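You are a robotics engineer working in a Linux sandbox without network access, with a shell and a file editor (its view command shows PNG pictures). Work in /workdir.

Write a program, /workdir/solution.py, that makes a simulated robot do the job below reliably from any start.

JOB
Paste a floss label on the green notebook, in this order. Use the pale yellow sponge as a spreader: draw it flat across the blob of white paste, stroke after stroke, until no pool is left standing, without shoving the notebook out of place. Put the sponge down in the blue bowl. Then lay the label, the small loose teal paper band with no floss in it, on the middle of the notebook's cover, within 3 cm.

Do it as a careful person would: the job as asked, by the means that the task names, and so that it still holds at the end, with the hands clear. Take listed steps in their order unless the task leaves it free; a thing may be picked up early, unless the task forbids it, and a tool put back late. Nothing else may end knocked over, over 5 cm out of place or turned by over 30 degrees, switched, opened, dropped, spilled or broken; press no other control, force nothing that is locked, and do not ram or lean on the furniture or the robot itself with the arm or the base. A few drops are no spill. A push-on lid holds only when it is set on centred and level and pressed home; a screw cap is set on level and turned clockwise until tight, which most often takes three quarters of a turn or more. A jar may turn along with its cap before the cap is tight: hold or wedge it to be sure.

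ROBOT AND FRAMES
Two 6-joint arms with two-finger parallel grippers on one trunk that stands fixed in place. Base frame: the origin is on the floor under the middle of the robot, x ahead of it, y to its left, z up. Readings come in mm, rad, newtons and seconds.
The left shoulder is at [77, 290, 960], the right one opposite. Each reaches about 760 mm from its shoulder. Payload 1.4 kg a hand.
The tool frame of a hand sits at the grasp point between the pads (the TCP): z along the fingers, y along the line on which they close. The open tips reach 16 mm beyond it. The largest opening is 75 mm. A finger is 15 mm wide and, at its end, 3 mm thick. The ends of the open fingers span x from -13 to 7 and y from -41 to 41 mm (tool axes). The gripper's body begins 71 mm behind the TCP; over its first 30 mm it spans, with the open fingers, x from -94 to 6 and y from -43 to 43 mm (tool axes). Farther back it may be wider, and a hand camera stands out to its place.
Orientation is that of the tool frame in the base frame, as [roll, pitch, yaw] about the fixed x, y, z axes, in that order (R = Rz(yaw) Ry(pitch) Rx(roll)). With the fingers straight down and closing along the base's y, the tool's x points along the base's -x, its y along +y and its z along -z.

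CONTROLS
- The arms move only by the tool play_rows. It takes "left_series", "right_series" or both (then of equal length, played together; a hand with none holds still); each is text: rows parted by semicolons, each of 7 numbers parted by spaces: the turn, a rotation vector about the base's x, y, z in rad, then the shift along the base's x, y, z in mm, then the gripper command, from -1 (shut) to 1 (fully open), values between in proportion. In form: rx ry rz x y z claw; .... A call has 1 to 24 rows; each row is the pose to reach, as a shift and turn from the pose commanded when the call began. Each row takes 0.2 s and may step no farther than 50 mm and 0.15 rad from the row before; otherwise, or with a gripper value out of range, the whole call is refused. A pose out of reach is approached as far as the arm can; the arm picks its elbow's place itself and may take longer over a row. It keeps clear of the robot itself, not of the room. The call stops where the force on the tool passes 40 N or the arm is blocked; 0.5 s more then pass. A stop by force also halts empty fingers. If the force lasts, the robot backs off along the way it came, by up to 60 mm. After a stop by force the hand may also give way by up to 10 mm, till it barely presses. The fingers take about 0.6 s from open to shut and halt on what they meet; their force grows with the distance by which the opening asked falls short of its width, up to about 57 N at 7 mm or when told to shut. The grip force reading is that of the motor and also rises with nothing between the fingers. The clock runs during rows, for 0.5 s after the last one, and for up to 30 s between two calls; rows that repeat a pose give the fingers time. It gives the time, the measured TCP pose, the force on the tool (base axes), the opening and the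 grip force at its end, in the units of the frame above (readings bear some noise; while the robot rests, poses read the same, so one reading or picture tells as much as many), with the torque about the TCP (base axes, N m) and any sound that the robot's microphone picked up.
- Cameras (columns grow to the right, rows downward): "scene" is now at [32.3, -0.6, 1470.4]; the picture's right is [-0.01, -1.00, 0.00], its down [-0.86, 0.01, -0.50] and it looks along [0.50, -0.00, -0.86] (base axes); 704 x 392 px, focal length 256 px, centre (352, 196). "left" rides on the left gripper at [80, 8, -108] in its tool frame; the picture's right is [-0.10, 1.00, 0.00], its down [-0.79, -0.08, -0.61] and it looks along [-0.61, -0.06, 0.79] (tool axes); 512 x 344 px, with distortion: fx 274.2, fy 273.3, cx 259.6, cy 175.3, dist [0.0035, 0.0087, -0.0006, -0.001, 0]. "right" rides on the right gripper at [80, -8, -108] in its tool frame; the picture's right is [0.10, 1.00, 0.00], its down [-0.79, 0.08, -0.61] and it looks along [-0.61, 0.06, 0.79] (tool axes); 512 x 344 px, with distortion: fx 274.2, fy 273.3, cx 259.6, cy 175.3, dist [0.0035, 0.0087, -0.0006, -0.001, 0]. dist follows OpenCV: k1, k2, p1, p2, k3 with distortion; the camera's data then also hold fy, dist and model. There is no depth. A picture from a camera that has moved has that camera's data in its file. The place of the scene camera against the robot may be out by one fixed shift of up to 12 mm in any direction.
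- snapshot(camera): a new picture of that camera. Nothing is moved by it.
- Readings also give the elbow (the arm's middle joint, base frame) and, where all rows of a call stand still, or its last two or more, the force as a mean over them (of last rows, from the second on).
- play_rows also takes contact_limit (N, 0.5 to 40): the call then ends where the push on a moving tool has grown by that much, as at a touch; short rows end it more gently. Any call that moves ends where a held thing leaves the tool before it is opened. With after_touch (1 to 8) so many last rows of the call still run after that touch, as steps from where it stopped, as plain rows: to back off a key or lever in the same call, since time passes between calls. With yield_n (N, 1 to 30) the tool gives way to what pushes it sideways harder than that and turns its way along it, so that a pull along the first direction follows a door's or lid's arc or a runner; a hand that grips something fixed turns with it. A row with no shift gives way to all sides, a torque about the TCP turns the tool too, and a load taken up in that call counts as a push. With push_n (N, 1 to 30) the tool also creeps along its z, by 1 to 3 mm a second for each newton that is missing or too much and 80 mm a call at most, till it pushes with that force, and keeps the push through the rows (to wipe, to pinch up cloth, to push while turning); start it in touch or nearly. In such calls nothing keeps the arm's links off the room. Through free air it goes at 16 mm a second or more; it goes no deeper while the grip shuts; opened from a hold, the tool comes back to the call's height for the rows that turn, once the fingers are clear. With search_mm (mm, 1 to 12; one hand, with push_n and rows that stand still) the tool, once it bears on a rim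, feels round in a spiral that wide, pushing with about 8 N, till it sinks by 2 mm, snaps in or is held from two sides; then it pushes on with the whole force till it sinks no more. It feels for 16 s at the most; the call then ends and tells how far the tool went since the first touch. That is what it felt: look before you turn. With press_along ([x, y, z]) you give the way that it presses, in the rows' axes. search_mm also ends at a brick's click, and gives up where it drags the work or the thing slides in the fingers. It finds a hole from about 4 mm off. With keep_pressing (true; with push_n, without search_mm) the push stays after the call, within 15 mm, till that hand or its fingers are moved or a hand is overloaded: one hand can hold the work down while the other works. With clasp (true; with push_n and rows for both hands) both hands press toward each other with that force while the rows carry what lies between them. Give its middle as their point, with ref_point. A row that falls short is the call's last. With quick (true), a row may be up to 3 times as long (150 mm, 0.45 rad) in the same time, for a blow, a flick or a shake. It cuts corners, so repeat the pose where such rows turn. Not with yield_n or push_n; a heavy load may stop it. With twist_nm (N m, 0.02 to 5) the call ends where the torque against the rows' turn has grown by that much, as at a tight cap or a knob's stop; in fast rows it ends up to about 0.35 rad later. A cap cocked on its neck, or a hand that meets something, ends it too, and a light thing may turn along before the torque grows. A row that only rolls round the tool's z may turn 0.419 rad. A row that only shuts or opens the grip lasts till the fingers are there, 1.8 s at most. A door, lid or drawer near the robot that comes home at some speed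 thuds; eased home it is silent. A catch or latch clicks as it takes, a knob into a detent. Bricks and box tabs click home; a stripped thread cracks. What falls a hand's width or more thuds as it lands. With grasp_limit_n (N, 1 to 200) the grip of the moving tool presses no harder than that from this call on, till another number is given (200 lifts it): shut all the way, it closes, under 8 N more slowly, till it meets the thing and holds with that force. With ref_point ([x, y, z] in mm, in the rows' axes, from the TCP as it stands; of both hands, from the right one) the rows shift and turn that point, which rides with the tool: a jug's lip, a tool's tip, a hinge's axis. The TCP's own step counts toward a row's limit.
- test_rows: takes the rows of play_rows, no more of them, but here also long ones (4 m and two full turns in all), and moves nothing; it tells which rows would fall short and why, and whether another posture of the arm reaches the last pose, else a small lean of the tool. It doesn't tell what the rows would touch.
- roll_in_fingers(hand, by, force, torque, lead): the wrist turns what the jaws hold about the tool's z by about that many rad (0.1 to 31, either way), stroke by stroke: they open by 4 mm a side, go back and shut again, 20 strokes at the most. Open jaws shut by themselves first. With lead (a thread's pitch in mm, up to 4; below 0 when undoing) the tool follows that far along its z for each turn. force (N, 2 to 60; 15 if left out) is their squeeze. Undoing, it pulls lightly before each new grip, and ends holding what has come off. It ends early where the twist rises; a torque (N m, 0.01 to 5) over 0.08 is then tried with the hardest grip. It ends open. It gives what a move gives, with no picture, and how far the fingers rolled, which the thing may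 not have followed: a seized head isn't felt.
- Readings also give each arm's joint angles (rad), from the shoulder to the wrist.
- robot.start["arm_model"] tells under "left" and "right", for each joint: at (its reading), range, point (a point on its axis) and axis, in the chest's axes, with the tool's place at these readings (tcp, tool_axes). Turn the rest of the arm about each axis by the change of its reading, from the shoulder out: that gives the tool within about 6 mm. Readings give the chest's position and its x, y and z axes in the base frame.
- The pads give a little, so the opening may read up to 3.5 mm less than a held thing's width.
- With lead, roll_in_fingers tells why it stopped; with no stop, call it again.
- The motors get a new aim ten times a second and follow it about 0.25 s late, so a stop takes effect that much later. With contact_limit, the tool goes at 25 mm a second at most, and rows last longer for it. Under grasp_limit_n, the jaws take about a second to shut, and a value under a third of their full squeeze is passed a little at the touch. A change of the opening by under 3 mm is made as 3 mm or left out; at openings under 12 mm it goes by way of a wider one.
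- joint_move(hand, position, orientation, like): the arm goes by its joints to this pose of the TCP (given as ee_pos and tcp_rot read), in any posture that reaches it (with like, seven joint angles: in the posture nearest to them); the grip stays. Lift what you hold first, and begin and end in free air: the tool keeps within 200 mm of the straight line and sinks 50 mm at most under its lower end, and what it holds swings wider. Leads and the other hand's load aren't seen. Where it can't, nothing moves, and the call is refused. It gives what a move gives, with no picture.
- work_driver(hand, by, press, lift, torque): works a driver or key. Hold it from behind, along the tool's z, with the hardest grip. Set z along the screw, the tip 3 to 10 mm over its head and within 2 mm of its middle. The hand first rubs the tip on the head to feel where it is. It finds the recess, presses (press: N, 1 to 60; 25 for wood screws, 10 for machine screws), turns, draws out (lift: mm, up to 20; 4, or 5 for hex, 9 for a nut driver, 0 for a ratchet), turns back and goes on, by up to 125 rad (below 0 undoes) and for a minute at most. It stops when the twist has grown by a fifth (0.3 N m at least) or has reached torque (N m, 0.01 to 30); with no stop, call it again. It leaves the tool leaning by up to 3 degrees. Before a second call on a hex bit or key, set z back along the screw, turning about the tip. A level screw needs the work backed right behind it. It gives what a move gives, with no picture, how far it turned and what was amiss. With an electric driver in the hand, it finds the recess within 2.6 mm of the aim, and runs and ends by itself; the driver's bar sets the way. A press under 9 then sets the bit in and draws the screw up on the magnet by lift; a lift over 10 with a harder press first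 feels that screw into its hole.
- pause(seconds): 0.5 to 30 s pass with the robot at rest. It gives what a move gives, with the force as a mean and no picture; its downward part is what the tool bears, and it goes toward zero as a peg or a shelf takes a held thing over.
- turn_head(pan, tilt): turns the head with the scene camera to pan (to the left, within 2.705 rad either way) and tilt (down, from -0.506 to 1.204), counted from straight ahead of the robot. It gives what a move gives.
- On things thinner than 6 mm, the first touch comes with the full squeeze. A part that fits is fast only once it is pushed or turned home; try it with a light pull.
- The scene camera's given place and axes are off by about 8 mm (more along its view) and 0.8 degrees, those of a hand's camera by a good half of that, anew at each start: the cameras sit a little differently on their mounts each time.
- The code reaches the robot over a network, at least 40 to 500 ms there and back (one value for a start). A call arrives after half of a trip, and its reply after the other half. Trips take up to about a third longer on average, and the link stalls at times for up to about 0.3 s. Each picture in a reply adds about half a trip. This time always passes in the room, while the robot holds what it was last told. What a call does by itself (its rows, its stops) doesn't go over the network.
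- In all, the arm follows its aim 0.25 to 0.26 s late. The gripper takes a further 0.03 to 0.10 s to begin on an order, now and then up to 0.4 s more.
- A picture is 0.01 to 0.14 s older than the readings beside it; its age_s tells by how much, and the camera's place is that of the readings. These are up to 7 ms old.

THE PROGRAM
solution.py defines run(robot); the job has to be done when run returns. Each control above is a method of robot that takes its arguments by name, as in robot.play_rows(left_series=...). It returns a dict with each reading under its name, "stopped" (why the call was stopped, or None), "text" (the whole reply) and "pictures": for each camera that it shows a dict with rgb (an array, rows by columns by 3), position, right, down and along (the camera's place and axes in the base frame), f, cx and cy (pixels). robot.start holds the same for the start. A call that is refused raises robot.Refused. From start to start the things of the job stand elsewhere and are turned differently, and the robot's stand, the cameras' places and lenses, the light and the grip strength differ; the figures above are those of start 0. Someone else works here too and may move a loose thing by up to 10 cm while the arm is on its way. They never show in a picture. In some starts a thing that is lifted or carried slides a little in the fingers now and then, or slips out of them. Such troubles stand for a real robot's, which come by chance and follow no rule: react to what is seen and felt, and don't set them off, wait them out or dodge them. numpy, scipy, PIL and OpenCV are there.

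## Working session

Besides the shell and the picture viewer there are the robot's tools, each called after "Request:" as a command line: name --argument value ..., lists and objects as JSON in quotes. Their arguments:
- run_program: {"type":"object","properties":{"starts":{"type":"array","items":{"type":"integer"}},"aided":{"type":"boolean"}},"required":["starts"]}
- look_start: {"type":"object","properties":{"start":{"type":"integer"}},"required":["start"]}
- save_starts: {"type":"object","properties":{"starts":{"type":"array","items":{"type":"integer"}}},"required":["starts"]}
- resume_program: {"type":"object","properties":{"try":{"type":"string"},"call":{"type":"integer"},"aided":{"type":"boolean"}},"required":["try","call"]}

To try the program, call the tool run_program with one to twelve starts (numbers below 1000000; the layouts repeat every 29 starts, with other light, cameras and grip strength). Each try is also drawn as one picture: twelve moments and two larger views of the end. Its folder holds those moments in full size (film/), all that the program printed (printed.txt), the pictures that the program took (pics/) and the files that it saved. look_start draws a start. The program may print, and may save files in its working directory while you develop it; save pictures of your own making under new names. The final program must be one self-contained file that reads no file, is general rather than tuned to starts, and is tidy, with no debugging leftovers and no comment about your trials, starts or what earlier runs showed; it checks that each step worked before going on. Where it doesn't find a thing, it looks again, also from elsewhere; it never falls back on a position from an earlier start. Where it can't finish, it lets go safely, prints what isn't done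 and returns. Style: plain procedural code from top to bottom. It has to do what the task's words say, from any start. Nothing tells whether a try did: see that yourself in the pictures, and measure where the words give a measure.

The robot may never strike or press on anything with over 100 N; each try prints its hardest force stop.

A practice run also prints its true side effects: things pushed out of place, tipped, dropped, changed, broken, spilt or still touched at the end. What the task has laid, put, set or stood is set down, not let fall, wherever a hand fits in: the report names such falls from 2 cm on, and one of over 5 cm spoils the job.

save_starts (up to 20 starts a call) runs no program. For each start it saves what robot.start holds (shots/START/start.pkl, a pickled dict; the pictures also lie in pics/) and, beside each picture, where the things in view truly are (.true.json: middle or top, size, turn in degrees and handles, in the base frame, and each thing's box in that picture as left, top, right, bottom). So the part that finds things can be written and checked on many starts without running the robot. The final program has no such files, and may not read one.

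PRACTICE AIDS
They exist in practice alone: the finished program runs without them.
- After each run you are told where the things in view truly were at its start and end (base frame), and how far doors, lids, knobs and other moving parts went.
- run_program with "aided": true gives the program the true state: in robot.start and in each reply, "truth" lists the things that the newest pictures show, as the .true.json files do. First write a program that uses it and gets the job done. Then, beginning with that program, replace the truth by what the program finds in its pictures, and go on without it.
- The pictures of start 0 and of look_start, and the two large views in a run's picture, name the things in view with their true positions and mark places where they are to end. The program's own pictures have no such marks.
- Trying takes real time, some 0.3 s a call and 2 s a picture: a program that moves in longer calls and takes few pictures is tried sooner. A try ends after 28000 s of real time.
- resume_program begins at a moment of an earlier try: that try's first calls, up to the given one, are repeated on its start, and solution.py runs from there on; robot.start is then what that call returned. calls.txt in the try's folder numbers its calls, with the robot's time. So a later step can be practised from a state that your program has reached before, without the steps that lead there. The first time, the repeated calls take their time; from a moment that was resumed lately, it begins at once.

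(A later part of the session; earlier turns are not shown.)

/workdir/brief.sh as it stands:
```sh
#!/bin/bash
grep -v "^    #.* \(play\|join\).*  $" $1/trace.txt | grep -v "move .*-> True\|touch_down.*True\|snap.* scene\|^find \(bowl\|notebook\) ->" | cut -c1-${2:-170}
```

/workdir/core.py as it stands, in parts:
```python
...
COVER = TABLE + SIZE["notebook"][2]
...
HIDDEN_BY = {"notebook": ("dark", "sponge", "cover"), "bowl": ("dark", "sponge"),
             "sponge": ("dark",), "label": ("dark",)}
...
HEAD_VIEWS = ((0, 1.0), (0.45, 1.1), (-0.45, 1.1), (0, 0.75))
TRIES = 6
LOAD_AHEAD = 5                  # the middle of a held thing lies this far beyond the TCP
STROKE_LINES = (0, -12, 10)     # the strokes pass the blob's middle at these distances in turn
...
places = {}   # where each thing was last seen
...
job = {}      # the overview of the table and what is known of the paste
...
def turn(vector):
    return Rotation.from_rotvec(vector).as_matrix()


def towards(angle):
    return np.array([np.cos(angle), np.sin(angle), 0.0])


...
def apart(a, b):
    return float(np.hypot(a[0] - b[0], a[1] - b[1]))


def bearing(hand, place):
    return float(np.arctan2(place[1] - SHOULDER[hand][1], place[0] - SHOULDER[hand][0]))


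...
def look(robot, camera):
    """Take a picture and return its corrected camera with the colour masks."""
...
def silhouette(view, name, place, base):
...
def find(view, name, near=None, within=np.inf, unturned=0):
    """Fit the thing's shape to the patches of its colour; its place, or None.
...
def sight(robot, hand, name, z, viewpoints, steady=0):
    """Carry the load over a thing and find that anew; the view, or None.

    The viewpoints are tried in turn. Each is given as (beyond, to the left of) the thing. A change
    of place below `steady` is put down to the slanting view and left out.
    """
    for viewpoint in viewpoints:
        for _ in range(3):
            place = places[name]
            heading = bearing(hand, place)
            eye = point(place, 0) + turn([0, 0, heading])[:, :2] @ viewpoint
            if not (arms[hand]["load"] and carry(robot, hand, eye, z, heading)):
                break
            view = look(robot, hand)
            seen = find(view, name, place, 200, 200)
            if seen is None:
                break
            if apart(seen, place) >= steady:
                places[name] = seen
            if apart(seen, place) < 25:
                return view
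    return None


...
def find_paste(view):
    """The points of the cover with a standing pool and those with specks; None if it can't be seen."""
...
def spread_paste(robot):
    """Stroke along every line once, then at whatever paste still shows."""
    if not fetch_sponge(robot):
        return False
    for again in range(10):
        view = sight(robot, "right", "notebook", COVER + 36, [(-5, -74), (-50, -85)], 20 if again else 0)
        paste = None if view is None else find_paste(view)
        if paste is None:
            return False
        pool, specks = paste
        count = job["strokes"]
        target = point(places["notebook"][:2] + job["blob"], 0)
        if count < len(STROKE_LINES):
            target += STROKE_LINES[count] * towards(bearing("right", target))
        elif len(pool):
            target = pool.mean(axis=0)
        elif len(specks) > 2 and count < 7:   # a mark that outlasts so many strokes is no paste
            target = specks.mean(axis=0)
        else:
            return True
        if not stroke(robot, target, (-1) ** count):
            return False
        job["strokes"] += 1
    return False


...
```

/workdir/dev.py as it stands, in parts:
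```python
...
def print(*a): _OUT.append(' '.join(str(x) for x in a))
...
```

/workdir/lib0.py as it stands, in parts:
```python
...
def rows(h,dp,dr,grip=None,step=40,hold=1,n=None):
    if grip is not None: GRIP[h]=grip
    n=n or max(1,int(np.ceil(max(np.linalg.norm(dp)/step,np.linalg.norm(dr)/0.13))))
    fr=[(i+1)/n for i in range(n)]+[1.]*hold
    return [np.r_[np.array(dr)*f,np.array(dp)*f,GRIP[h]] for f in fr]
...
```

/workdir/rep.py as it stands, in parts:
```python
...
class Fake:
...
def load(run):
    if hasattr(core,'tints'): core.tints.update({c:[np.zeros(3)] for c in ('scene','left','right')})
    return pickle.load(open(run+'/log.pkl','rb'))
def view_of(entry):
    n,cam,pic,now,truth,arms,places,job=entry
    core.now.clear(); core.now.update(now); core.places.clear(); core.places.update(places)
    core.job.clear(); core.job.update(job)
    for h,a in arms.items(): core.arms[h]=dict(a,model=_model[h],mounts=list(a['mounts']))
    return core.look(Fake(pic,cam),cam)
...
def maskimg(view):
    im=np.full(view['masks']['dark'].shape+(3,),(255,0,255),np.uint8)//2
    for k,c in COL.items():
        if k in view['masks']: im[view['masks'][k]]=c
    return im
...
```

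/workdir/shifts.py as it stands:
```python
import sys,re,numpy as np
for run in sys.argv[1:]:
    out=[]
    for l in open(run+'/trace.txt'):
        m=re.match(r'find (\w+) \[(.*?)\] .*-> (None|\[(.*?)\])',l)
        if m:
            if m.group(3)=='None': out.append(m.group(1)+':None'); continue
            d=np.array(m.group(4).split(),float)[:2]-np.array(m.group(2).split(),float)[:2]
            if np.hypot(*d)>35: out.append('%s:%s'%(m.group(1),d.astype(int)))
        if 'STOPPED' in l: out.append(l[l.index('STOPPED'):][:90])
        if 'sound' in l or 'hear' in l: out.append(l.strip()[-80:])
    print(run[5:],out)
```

```bash
cd /workdir && cp core.py solution.py && R=$(ls -d runs/*_start57 | tail -1) && echo $R && ./brief.sh $R 130 | grep -v "test right" | grep -A48 "^free_spot" | grep -v "snap" | cut -c1-120; python shifts.py $R
```

```text
runs/025_start57
free_spot [321 -95 2.71] 0.61 -> [341 -95] 
set_down right [341 -95] 760.00 0.63 -> True 
choose_grasp sponge [0.61 0.72 0.82] -> (0.63, 0.61, 72) 
find sponge [341 -95 0.63] 130 35 -> [342 -97 0.64]  err [4.05 -2.42] z774
hover sponge [0.61 0.72 0.82] -> (0.63, 0.61, 72) 
find sponge [342 -97 0.64] 50 50 -> [337 -98 0.60]  err [-1.35 -3.06] z774
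feel_beside sponge 0.63 0.61 72 -> [337 -98 0.60] 
take sponge [0.61 0.72 0.82] -> True  lift 0.7 mounts ([6.85 4.82 1.87], [5.84 4.70 2.65])
fetch_sponge -> True 
find notebook [440 110 0.13] 200 200 -> [429 109 0.16]  err [-8 -1.76] z766
sight right notebook 809.00 ((-5, -74), (-50, -85)) 0 -> <> 
find_paste 1052 7 [11 -0.50] 18.30
stroke [440 109 0.00] 1 -> True 
find notebook [429 109 0.16] 200 200 -> [428 109 0.17]  err [-9 -2.09] z766
sight right notebook 809.00 ((-5, -74), (-50, -85)) 20 -> <> 
find_paste 0 8 [11 -0.50] 18.30
stroke [431 100 0.00] -1 -> True 
find notebook [429 109 0.16] 200 200 -> [446 111 0.16]  err [9 -0.41] z766
sight right notebook 809.00 ((-5, -74), (-50, -85)) 20 -> <> 
find_paste 0 0 [11 -0.50] 18.30
stroke [446 116 0.00] 1 -> True 
find notebook [429 109 0.16] 200 200 -> [431 109 0.16]  err [-5.99 -1.84] z766
sight right notebook 809.00 ((-5, -74), (-50, -85)) 20 -> <> 
find_paste 0 0 [11 -0.50] 18.30
spread_paste -> True 
fetch_sponge -> True 
find bowl [390 -248 2.46] 200 200 -> [387 -245 2.48]  err [-3.24 -5.34] z788
sight right bowl 844.00 ((-25, 0), (50, 0), (-70, 70)) -> <> 
set_down right [387 -245 2.48] 768.00 0.17 -> True 
find sponge -> [410 -237 0.14]  err [13 3.38] z779
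find label -> [350 261 0.31]  err [14 21] z763
survey bowl sponge -> True 
stow_sponge -> True 
find sponge -> [410 -237 0.14]  err [13 3.00] z779
find label -> [350 261 0.28]  err [14 21] z763
survey notebook label -> True 
find label [350 261 0.28] 170 0 -> [343 227 0.06]  err [6.59 -13] z763
approach label -> True 
choose_grasp label [0.26 0.44 0.61 0.79] -> (-1.51, 0.26, 46) 
find label [343 227 0.06] 130 35 -> [338 234 0.08]  err [1.74 -5.89] z763
025_start57 []
```

```bash
cd /workdir && cat runs/024_start57/pics/079_right.json | tr -d ' \n' | cut -c1-500; echo; cat > /tmp/t8.py <<'E'
import sys,json; sys.path.insert(0,'/workdir')
import rep, core, numpy as np
from PIL import Image
L=rep.load('runs/025_start57'); V=[rep.view_of(e) for e in L[:7]]
e=L[6]; print(e[1],e[6]['notebook'])
place=np.array(e[6]['notebook']); core.job.pop('blob',None); first=True; rows=[]
for n in (68,79,81,92,103,114,146):
    f='runs/024_start57/pics/%03d_right'%n; j=json.load(open(f+'.json'))
    pic=dict(e[2]); pic.update({k:j[k] for k in ('position','right','down','along') if k in j}); pic['rgb']=np.array(Image.open(f+'.png').convert('RGB'))
    v=core.look(rep.Fake(pic,'right'),'right')
    seen=core.find(v,'notebook',place,200,200)
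    mask=v['masks']['notebook']; hid=np.any([v['masks'][o] for o in core.HIDDEN_BY['notebook']],0)&~mask
    w=np.where(mask,1,np.where(hid,0,-1)).astype(np.float32)/255
    sc=lambda p:float(np.vdot(core.silhouette(v,'notebook',p,760),w))
    ax=core.towards(seen[2])
    print(n,'cam',np.round(v['at']),'old',np.round(place,2),'seen',np.round(seen,2),'score old/new %.3f'%(sc(place)/sc(seen)),'along',[round(sc(seen+d*ax)/sc(seen),3) for d in (-40,-20,20,40)])
    if first or core.apart(seen,place)>=20: place=seen
    first=False; core.places['notebook']=place
    p=core.find_paste(v); print('    paste',None if p is None else (len(p[0]),len(p[1]),np.round(p[1].mean(0)) if len(p[1]) else ''),'blob at',np.round(place[:2]+core.job['blob']))
    if n in(68,79,92): rows.append(np.hstack([pic['rgb'],rep.maskimg(v)])[:220])
Image.fromarray(np.vstack(rows)).save('/tmp/a.png')
E
python /tmp/t8.py
```

```text
{"position":[386.1,-50.0,876.1],"right":[-0.8,0.5978,-0.052],"down":[0.1458,0.2776,0.9496],"along":[0.5821,0.752,-0.3092],"f":274.2,"cx":259.6,"cy":175.3,"fy":273.3,"dist":[0.0035,0.0087,-0.0006,-0.001,0],"model":"radial","age_s":0.04}

right [4.39611990e+02 1.09624479e+02 1.34056302e-01]
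68 cam [398. -47. 873.] old [4.3961e+02 1.0962e+02 1.3000e-01] seen [4.1661e+02 1.0697e+02 1.7000e-01] score old/new 0.983 along [0.97, 0.99, 0.997, 0.993]
    paste (1057, 6, array([437.,  86.])) blob at [439. 108.]
79 cam [380. -50. 870.] old [4.1661e+02 1.0697e+02 1.7000e-01] seen [4.4510e+02 1.1152e+02 1.6000e-01] score old/new 0.986 along [0.984, 0.989, 0.89, 0.632]
    paste None blob at [468. 113.]
81 cam [404. -41. 875.] old [4.4510e+02 1.1152e+02 1.6000e-01] seen [4.4251e+02 1.0876e+02 1.6000e-01] score old/new 0.972 along [0.974, 0.996, 0.991, 0.978]
    paste (0, 69, array([481., 126.])) blob at [468. 113.]
92 cam [403. -44. 871.] old [4.4510e+02 1.1152e+02 1.6000e-01] seen [4.3858e+02 1.0898e+02 1.6000e-01] score old/new 0.984 along [0.989, 1.0, 0.995, 0.983]
    paste (0, 29, array([482., 129.])) blob at [468. 113.]
103 cam [405. -46. 869.] old [4.4510e+02 1.1152e+02 1.6000e-01] seen [4.2646e+02 1.0786e+02 1.6000e-01] score old/new 0.992 along [0.97, 0.993, 0.998, 0.99]
    paste (0, 88, array([483., 126.])) blob at [468. 113.]
114 cam [405. -45. 869.] old [4.4510e+02 1.1152e+02 1.6000e-01] seen [4.4178e+02 1.0946e+02 1.6000e-01] score old/new 0.981 along [0.993, 1.0, 0.992, 0.982]
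    paste (0, 85, array([483., 126.])) blob at [468. 113.]
146 cam [405. -45. 870.] old [4.4510e+02 1.1152e+02 1.6000e-01] seen [4.3309e+02 1.0919e+02 1.6000e-01] score old/new 0.995 along [0.982, 0.997, 0.995, 0.987]
    paste (0, 82, array([483., 127.])) blob at [468. 113.]
```

View /tmp/a.png

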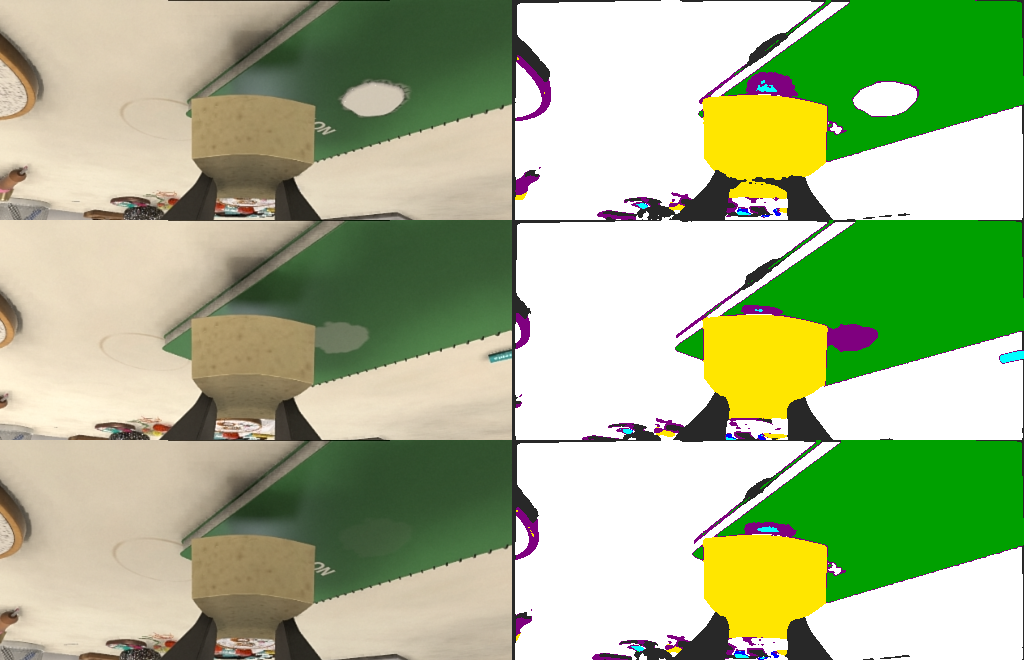

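```bash
cd /workdir && python - <<'E'
s=open('core.py').read()
a='''    for again in range(10):
        view = sight(robot, "right", "notebook", COVER + 36, [(-5, -74), (-50, -85)], 20 if again else 0)
'''
b='''    for again in range(10):
        blob = turn([0, 0, -bearing("right", places["notebook"])])[:2, :2] @ job.get("blob", (0, 0))
        view = sight(robot, "right", "notebook", COVER + 36, blob + PASTE_VIEWS, 40 if again else 0)
'''
assert a in s; s=s.replace(a,b)
a='''            if apart(seen, place) >= steady:
                places[name] = seen
            if apart(seen, place) < 25:
'''
b='''            if apart(seen, place) < steady:
                return view
            places[name] = seen
            if apart(seen, place) < 25:
'''
assert a in s; s=s.replace(a,b)
a='is put down to the slanting view and left out.'; assert a in s
s=s.replace(a,'is put down to the slanting, partly hidden view and left out.')
a='TRIES = 6\n'
s=s.replace(a,'PASTE_VIEWS = ((-5, -74), (-50, -85))\n'+a)
open('core.py','w').write(s)
E
diff core_v8.py core.py; cp core.py core_v9.py; cp core.py solution.py; python -c "
import solution as s, numpy as np
print(s.turn([0,0,-.7])[:2,:2]@{}.get('blob',(0,0))+s.PASTE_VIEWS)"; awk 'length>115' solution.py
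```

```text
30a31
> PASTE_VIEWS = ((-5, -74), (-50, -85))
640c641
<     of place below `steady` is put down to the slanting view and left out.
---
>     of place below `steady` is put down to the slanting, partly hidden view and left out.
653,654c654,656
<             if apart(seen, place) >= steady:
<                 places[name] = seen
---
>             if apart(seen, place) < steady:
>                 return view
>             places[name] = seen
780c782,783
<         view = sight(robot, "right", "notebook", COVER + 36, [(-5, -74), (-50, -85)], 20 if again else 0)
---
>         blob = turn([0, 0, -bearing("right", places["notebook"])])[:2, :2] @ job.get("blob", (0, 0))
>         view = sight(robot, "right", "notebook", COVER + 36, blob + PASTE_VIEWS, 40 if again else 0)
[[ -5. -74.]
 [-50. -85.]]
```

Request:
run_program --starts '[86,115,144,81,88,84,133,78,89,90,123,130]'

```text
start 86: the program ran to its end; ended at 174 s after 149 calls; force stops 0; side effects: none; picture: runs/026_start86/film.png
truly, at the start (base frame, mm): dabbing sponge middle [323.0, -99.0, 774.0]; water bowl top [390.0, -240.0, 765.0], turned -94.0 degrees; empty skein band middle [336.0, 240.0, 763.0], turned -12.0 degrees; pattern notebook middle [437.0, 111.0, 766.0], turned -83.0 degrees; water bowl middle [390.0, -240.0, 788.0], turned -94.0 degrees; linen cloth middle [686.0, 334.0, 764.0], its own corners [[638.0, 310.0, 788.0], [648.0, 239.0, 762.0], [757.0, 255.0, 761.0], [741.0, 433.0, 760.0]], 95% lying open; practice hoop middle [640.0, -98.0, 765.0], turned -70.0 degrees; tiger embroidery hoop middle [714.0, 301.0, 767.0], turned -90.0 degrees; floss cone middle [615.0, -270.0, 824.0], turned -90.0 degrees
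truly, at the end (base frame, mm): dabbing sponge middle [396.0, -242.0, 779.0]; water bowl top [390.0, -240.0, 765.0], turned -94.0 degrees; empty skein band middle [437.0, 106.0, 776.0], turned 45.0 degrees; pattern notebook middle [437.0, 111.0, 766.0], turned -82.0 degrees; water bowl middle [390.0, -240.0, 788.0], turned -94.0 degrees
truly, parts that move: winder chuck turns from 0 (shut) to 360 (open) degrees: 0 at the start, 0 to 0 on the way, 0 at the end; winder crank turns from 0 (shut) to 360 (open) degrees: 0 at the start, 0 to 0 on the way, 0 at the end; hoop thumb screw turns from -360 (shut) to 360 (open) degrees: -0 at the start, -0 to -0 on the way, -0 at the end
Done: the paste is spread, the sponge is in the bowl and the label is on the notebook.

start 115: the program ran to its end; ended at 159 s after 147 calls; force stops 0; side effects: none; picture: runs/026_start115/film.png
truly, at the start (base frame, mm): dabbing sponge middle [323.0, -99.0, 774.0]; water bowl top [390.0, -240.0, 765.0], turned -94.0 degrees; empty skein band middle [336.0, 240.0, 763.0], turned -12.0 degrees; pattern notebook middle [437.0, 111.0, 766.0], turned -83.0 degrees; water bowl middle [390.0, -240.0, 788.0], turned -94.0 degrees; floss cone middle [615.0, -270.0, 824.0], turned -90.0 degrees; practice hoop middle [640.0, -98.0, 765.0], turned -70.0 degrees; winder chuck middle [615.0, -380.0, 806.0], turned to 0.0 degrees (shut 0.0, open 360.0)
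truly, at the end (base frame, mm): dabbing sponge middle [397.0, -240.0, 779.0]; water bowl top [390.0, -240.0, 765.0], turned -94.0 degrees; empty skein band middle [432.0, 106.0, 776.0], turned 44.0 degrees; pattern notebook middle [437.0, 111.0, 766.0], turned -82.0 degrees; water bowl middle [390.0, -240.0, 788.0], turned -94.0 degrees
truly, parts that move: winder chuck turns from 0 (shut) to 360 (open) degrees: 0 at the start, 0 to 0 on the way, 0 at the end; winder crank turns from 0 (shut) to 360 (open) degrees: 0 at the start, 0 to 0 on the way, 0 at the end; hoop thumb screw turns from -360 (shut) to 360 (open) degrees: -0 at the start, -0 to -0 on the way, -0 at the end
Done: the paste is spread, the sponge is in the bowl and the label is on the notebook.

start 144: the program ran to its end; ended at 179 s after 139 calls; force stops 0; side effects: none; picture: runs/026_start144/film.png
truly, at the start (base frame, mm): dabbing sponge middle [323.0, -99.0, 774.0]; water bowl top [390.0, -240.0, 765.0], turned -94.0 degrees; empty skein band middle [336.0, 240.0, 763.0], turned -12.0 degrees; pattern notebook middle [437.0, 111.0, 766.0], turned -83.0 degrees; water bowl middle [390.0, -240.0, 788.0], turned -94.0 degrees; floss cone middle [615.0, -270.0, 824.0], turned -90.0 degrees; practice hoop middle [640.0, -98.0, 765.0], turned -70.0 degrees; winder chuck middle [615.0, -380.0, 806.0], turned to 0.0 degrees (shut 0.0, open 360.0)
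truly, at the end (base frame, mm): dabbing sponge middle [397.0, -240.0, 779.0]; water bowl top [390.0, -240.0, 765.0], turned -94.0 degrees; empty skein band middle [433.0, 107.0, 776.0], turned 44.0 degrees; pattern notebook middle [437.0, 111.0, 766.0], turned -82.0 degrees; water bowl middle [390.0, -240.0, 788.0], turned -94.0 degrees
truly, parts that move: winder chuck turns from 0 (shut) to 360 (open) degrees: 0 at the start, 0 to 0 on the way, 0 at the end; hoop thumb screw turns from -360 (shut) to 360 (open) degrees: -0 at the start, -0 to -0 on the way, -0 at the end; winder crank turns from 0 (shut) to 360 (open) degrees: 0 at the start, 0 to 0 on the way, 0 at the end
Done: the paste is spread, the sponge is in the bowl and the label is on the notebook.

start 81: the program ran to its end; ended at 121 s after 105 calls; force stops 0; side effects: none; picture: runs/026_start81/film.png
truly, at the start (base frame, mm): dabbing sponge middle [437.0, -120.0, 774.0]; water bowl top [389.0, -332.0, 765.0], turned 178.0 degrees; empty skein band middle [576.0, 315.0, 763.0], turned -20.0 degrees; pattern notebook middle [481.0, 18.0, 766.0], turned 102.0 degrees; water bowl middle [389.0, -332.0, 788.0], turned 178.0 degrees; winder crank middle [634.0, -580.0, 823.0], turned to 0.0 degrees (shut 0.0, open 360.0)
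truly, at the end (base frame, mm): dabbing sponge middle [395.0, -333.0, 779.0]; water bowl top [389.0, -333.0, 765.0], turned 178.0 degrees; empty skein band middle [480.0, 20.0, 776.0], turned -143.0 degrees; pattern notebook middle [481.0, 19.0, 766.0], turned 102.0 degrees; water bowl middle [389.0, -333.0, 788.0], turned 178.0 degrees
truly, parts that move: winder crank turns from 0 (shut) to 360 (open) degrees: 0 at the start, 0 to 0 on the way, 0 at the end; winder chuck turns from 0 (shut) to 360 (open) degrees: 0 at the start, 0 to 0 on the way, 0 at the end; hoop thumb screw turns from -360 (shut) to 360 (open) degrees: -0 at the start, -0 to -0 on the way, -0 at the end
Done: the paste is spread, the sponge is in the bowl and the label is on the notebook.

start 88: the program ran to its end; ended at 146 s after 113 calls; force stops 0; side effects: none; picture: runs/026_start88/film.png
truly, at the start (base frame, mm): dabbing sponge middle [432.0, -203.0, 774.0]; water bowl top [514.0, -400.0, 765.0], turned -155.0 degrees; empty skein band middle [432.0, 453.0, 763.0], turned 115.0 degrees; pattern notebook middle [497.0, 63.0, 766.0], turned -97.0 degrees; water bowl middle [514.0, -400.0, 788.0], turned -155.0 degrees; floss cone middle [665.0, -320.0, 824.0], turned -90.0 degrees; practice hoop middle [690.0, -148.0, 765.0], turned -70.0 degrees; winder chuck middle [665.0, -430.0, 806.0], turned to 0.0 degrees (shut 0.0, open 360.0)
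truly, at the end (base frame, mm): dabbing sponge middle [520.0, -402.0, 779.0]; water bowl top [514.0, -400.0, 765.0], turned -155.0 degrees; empty skein band middle [490.0, 54.0, 776.0], turned 43.0 degrees; pattern notebook middle [497.0, 63.0, 766.0], turned -97.0 degrees
truly, parts that move: winder chuck turns from 0 (shut) to 360 (open) degrees: 0 at the start, 0 to 0 on the way, 0 at the end; winder crank turns from 0 (shut) to 360 (open) degrees: 0 at the start, 0 to 0 on the way, 0 at the end; hoop thumb screw turns from -360 (shut) to 360 (open) degrees: -0 at the start, -0 to -0 on the way, -0 at the end
Done: the paste is spread, the sponge is in the bowl and the label is on the notebook.

start 84: the program ran to its end; ended at 163 s after 150 calls; force stops 0; side effects: none; picture: runs/026_start84/film.png
truly, at the start (base frame, mm): dabbing sponge middle [369.0, -154.0, 774.0]; water bowl top [342.0, -312.0, 765.0], turned -93.0 degrees; empty skein band middle [530.0, 310.0, 763.0], turned 106.0 degrees; pattern notebook middle [425.0, 42.0, 766.0], turned 180.0 degrees; water bowl middle [342.0, -312.0, 788.0], turned -93.0 degrees; floss cone middle [615.0, -320.0, 824.0], turned -90.0 degrees; practice hoop middle [640.0, -148.0, 765.0], turned -70.0 degrees
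truly, at the end (base frame, mm): dabbing sponge middle [349.0, -312.0, 779.0]; water bowl top [342.0, -312.0, 765.0], turned -93.0 degrees; empty skein band middle [424.0, 44.0, 776.0], turned 30.0 degrees; pattern notebook middle [425.0, 42.0, 766.0], turned 180.0 degrees; water bowl middle [342.0, -312.0, 788.0], turned -93.0 degrees
truly, parts that move: winder chuck turns from 0 (shut) to 360 (open) degrees: 0 at the start, 0 to 0 on the way, 0 at the end; winder crank turns from 0 (shut) to 360 (open) degrees: 0 at the start, 0 to 0 on the way, 0 at the end; hoop thumb screw turns from -360 (shut) to 360 (open) degrees: -0 at the start, -0 to -0 on the way, -0 at the end
Done: the paste is spread, the sponge is in the bowl and the label is on the notebook.

start 133: the program ran to its end; ended at 165 s after 133 calls; force stops 0; side effects: none; picture: runs/026_start133/film.png
truly, at the start (base frame, mm): dabbing sponge middle [423.0, -129.0, 774.0]; water bowl top [511.0, -332.0, 765.0], turned 74.0 degrees; empty skein band middle [395.0, 211.0, 763.0], turned -19.0 degrees; pattern notebook middle [540.0, 50.0, 766.0], turned 0.0 degrees; water bowl middle [511.0, -332.0, 788.0], turned 74.0 degrees
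truly, at the end (base frame, mm): dabbing sponge middle [517.0, -329.0, 779.0]; water bowl top [511.0, -331.0, 765.0], turned 73.0 degrees; empty skein band middle [547.0, 49.0, 776.0], turned 45.0 degrees; pattern notebook middle [540.0, 52.0, 766.0], turned 0.0 degrees
truly, parts that move: winder chuck turns from 0 (shut) to 360 (open) degrees: 0 at the start, 0 to 0 on the way, 0 at the end; winder crank turns from 0 (shut) to 360 (open) degrees: 0 at the start, 0 to 0 on the way, 0 at the end
Done: the paste is spread, the sponge is in the bowl and the label is on the notebook.

start 78: the program ran to its end; ended at 219 s after 141 calls; force stops 0; side effects: none; picture: runs/026_start78/film.png
truly, at the start (base frame, mm): dabbing sponge middle [457.0, -75.0, 774.0]; water bowl top [484.0, -349.0, 765.0], turned 106.0 degrees; empty skein band middle [484.0, 304.0, 763.0], turned -102.0 degrees; pattern notebook middle [490.0, 100.0, 766.0], turned 0.0 degrees; water bowl middle [484.0, -349.0, 788.0], turned 106.0 degrees; floss cone middle [665.0, -270.0, 824.0], turned -90.0 degrees
truly, at the end (base frame, mm): dabbing sponge middle [490.0, -350.0, 779.0]; water bowl top [484.0, -349.0, 765.0], turned 106.0 degrees; empty skein band middle [480.0, 97.0, 776.0], turned -134.0 degrees; pattern notebook middle [490.0, 100.0, 766.0], turned 0.0 degrees
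truly, parts that move: winder chuck turns from 0 (shut) to 360 (open) degrees: 0 at the start, 0 to 0 on the way, 0 at the end; winder crank turns from 0 (shut) to 360 (open) degrees: 0 at the start, 0 to 0 on the way, 0 at the end; hoop thumb screw turns from -360 (shut) to 360 (open) degrees: -0 at the start, -0 to -0 on the way, -0 at the end
Done: the paste is spread, the sponge is in the bowl and the label is on the notebook.

start 89: the program ran to its end; ended at 171 s after 138 calls; force stops 0; side effects: none; picture: runs/026_start89/film.png
truly, at the start (base frame, mm): dabbing sponge middle [412.0, -122.0, 774.0]; empty skein band middle [419.0, 325.0, 763.0], turned 45.0 degrees; pattern notebook middle [540.0, 50.0, 766.0], turned 0.0 degrees; water bowl middle [588.0, -386.0, 788.0], turned -98.0 degrees
truly, at the end (base frame, mm): dabbing sponge middle [593.0, -387.0, 779.0]; water bowl top [588.0, -386.0, 765.0], turned -98.0 degrees; empty skein band middle [553.0, 50.0, 776.0], turned 43.0 degrees; pattern notebook middle [540.0, 51.0, 766.0], turned 0.0 degrees
truly, parts that move: winder chuck turns from 0 (shut) to 360 (open) degrees: 0 at the start, 0 to 0 on the way, 0 at the end; winder crank turns from 0 (shut) to 360 (open) degrees: 0 at the start, 0 to 0 on the way, 0 at the end; hoop thumb screw turns from -360 (shut) to 360 (open) degrees: -0 at the start, -0 to -0 on the way, -0 at the end
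Done: the paste is spread, the sponge is in the bowl and the label is on the notebook.

start 90: the program ran to its end; ended at 155 s after 141 calls; force stops 0; side effects: none; picture: runs/026_start90/film.png
truly, at the start (base frame, mm): dabbing sponge middle [465.0, -183.0, 774.0]; water bowl top [494.0, -438.0, 765.0], turned -54.0 degrees; empty skein band middle [503.0, 347.0, 763.0], turned 106.0 degrees; pattern notebook middle [481.0, -8.0, 766.0], turned 175.0 degrees; water bowl middle [494.0, -438.0, 788.0], turned -54.0 degrees; floss cone middle [665.0, -370.0, 824.0], turned -90.0 degrees; practice hoop middle [690.0, -198.0, 765.0], turned -70.0 degrees
truly, at the end (base frame, mm): dabbing sponge middle [500.0, -441.0, 779.0]; water bowl top [494.0, -438.0, 765.0], turned -54.0 degrees; empty skein band middle [485.0, -10.0, 776.0], turned 30.0 degrees; pattern notebook middle [481.0, -8.0, 766.0], turned 175.0 degrees; water bowl middle [494.0, -438.0, 788.0], turned -54.0 degrees
truly, parts that move: winder chuck turns from 0 (shut) to 360 (open) degrees: 0 at the start, 0 to 0 on the way, 0 at the end; winder crank turns from 0 (shut) to 360 (open) degrees: 0 at the start, 0 to 0 on the way, 0 at the end; practice hoop screw turns from -360 (shut) to 0 (open) degrees: 0 at the start, 0 to 0 on the way, 0 at the end; hoop thumb screw turns from -360 (shut) to 360 (open) degrees: -0 at the start, -0 to -0 on the way, -0 at the end
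Done: the paste is spread, the sponge is in the bowl and the label is on the notebook.

start 123: the program ran to its end; ended at 164 s after 131 calls; force stops 0; side effects: none; picture: runs/026_start123/film.png
truly, at the start (base frame, mm): dabbing sponge middle [414.0, -132.0, 774.0]; water bowl top [467.0, -386.0, 765.0], turned 32.0 degrees; empty skein band middle [406.0, 193.0, 763.0], turned 41.0 degrees; pattern notebook middle [440.0, 50.0, 766.0], turned 0.0 degrees; water bowl middle [467.0, -386.0, 788.0], turned 32.0 degrees; floss cone middle [615.0, -320.0, 824.0], turned -90.0 degrees; practice hoop middle [640.0, -148.0, 765.0], turned -70.0 degrees; winder chuck middle [615.0, -430.0, 806.0], turned to 0.0 degrees (shut 0.0, open 360.0); winder crank middle [584.0, -530.0, 823.0], turned to 0.0 degrees (shut 0.0, open 360.0); empty spool middle [715.0, -350.0, 780.0], turned -90.0 degrees
truly, at the end (base frame, mm): dabbing sponge middle [473.0, -387.0, 779.0]; water bowl top [467.0, -386.0, 765.0], turned 32.0 degrees; empty skein band middle [445.0, 51.0, 776.0], turned 37.0 degrees; pattern notebook middle [440.0, 50.0, 766.0], turned 0.0 degrees; water bowl middle [467.0, -386.0, 788.0], turned 32.0 degrees
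truly, parts that move: winder chuck turns from 0 (shut) to 360 (open) degrees: 0 at the start, 0 to 0 on the way, 0 at the end; winder crank turns from 0 (shut) to 360 (open) degrees: 0 at the start, 0 to 0 on the way, 0 at the end; hoop thumb screw turns from -360 (shut) to 360 (open) degrees: -0 at the start, -0 to -0 on the way, -0 at the end
Done: the paste is spread, the sponge is in the bowl and the label is on the notebook.

start 130: the program ran to its end; ended at 140 s after 129 calls; force stops 0; side effects: none; picture: runs/026_start130/film.png
truly, at the start (base frame, mm): dabbing sponge middle [520.0, -177.0, 774.0]; water bowl top [510.0, -393.0, 765.0], turned -49.0 degrees; empty skein band middle [583.0, 138.0, 763.0], turned -160.0 degrees; pattern notebook middle [540.0, 0.0, 766.0], turned 0.0 degrees; water bowl middle [510.0, -393.0, 788.0], turned -49.0 degrees; floss cone middle [715.0, -370.0, 824.0], turned -90.0 degrees; practice hoop middle [740.0, -198.0, 765.0], turned -70.0 degrees; winder chuck middle [715.0, -480.0, 806.0], turned to 0.0 degrees (shut 0.0, open 360.0)
truly, at the end (base frame, mm): dabbing sponge middle [517.0, -395.0, 779.0]; water bowl top [511.0, -393.0, 765.0], turned -49.0 degrees; empty skein band middle [536.0, -7.0, 776.0], turned -141.0 degrees; pattern notebook middle [540.0, 0.0, 766.0], turned 0.0 degrees
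truly, parts that move: winder chuck turns from 0 (shut) to 360 (open) degrees: 0 at the start, 0 to 0 on the way, 0 at the end; winder crank turns from 0 (shut) to 360 (open) degrees: 0 at the start, 0 to 0 on the way, 0 at the end
Done: the paste is spread, the sponge is in the bowl and the label is on the notebook.
```

```bash
cd /workdir && cmp core.py solution.py && echo same; cat /tmp/t7.py; ls runs | tail -20; for s in 86 115 144 81 88 84 133 78 89 90 123 130; do echo $s $(ls runs/026_start$s/pics | wc -l); done
```

```text
same
import glob,json,numpy as np,cv2
from PIL import Image
tiles=[]
def cover_pics(run):
    out=[]
    for f in sorted(glob.glob(run+'/pics/*_right.png'))[1:]:
        im=np.array(Image.open(f).convert('RGB')); c=im[20:190,310:510].astype(int)
        green=((c[...,1]>1.2*c[...,0])&(c[...,1]>1.15*c[...,2])).mean()
        if green>0.4: out.append(im)
    return out
for s in (20,21,22,23,24,25,26,27,28,49,53,57):
    P=cover_pics('runs/024_start%d'%s); print(s,len(P),end=' | ')
    t=np.ascontiguousarray(np.hstack([p[20:190,310:510] for p in (P[0],P[1],P[-1])])); cv2.putText(t,str(s),(3,14),0,.5,(255,255,0),1); tiles.append(np.pad(t,((0,4),(0,10),(0,0))))
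top=np.vstack([np.hstack(tiles[i:i+2]) for i in range(0,12,2)])
P=[p[20:190,310:510] for p in P]; P+=[P[0]*0]*(12-len(P))
bot=np.vstack([np.hstack(P[:6]),np.hstack(P[6:12])]); bot=np.pad(bot,((12,0),(0,top.shape[1]-bot.shape[1]),(0,0)))
Image.fromarray(np.vstack([top,bot])).save('/tmp/a.png')
024_start25
024_start26
024_start27
024_start28
024_start49
024_start53
024_start57
025_start57
026_start115
026_start123
026_start130
026_start133
026_start144
026_start78
026_start81
026_start84
026_start86
026_start88
026_start89
026_start90
86 48
115 46
144 42
81 38
88 38
84 50
133 42
78 42
89 46
90 44
123 42
130 46
```

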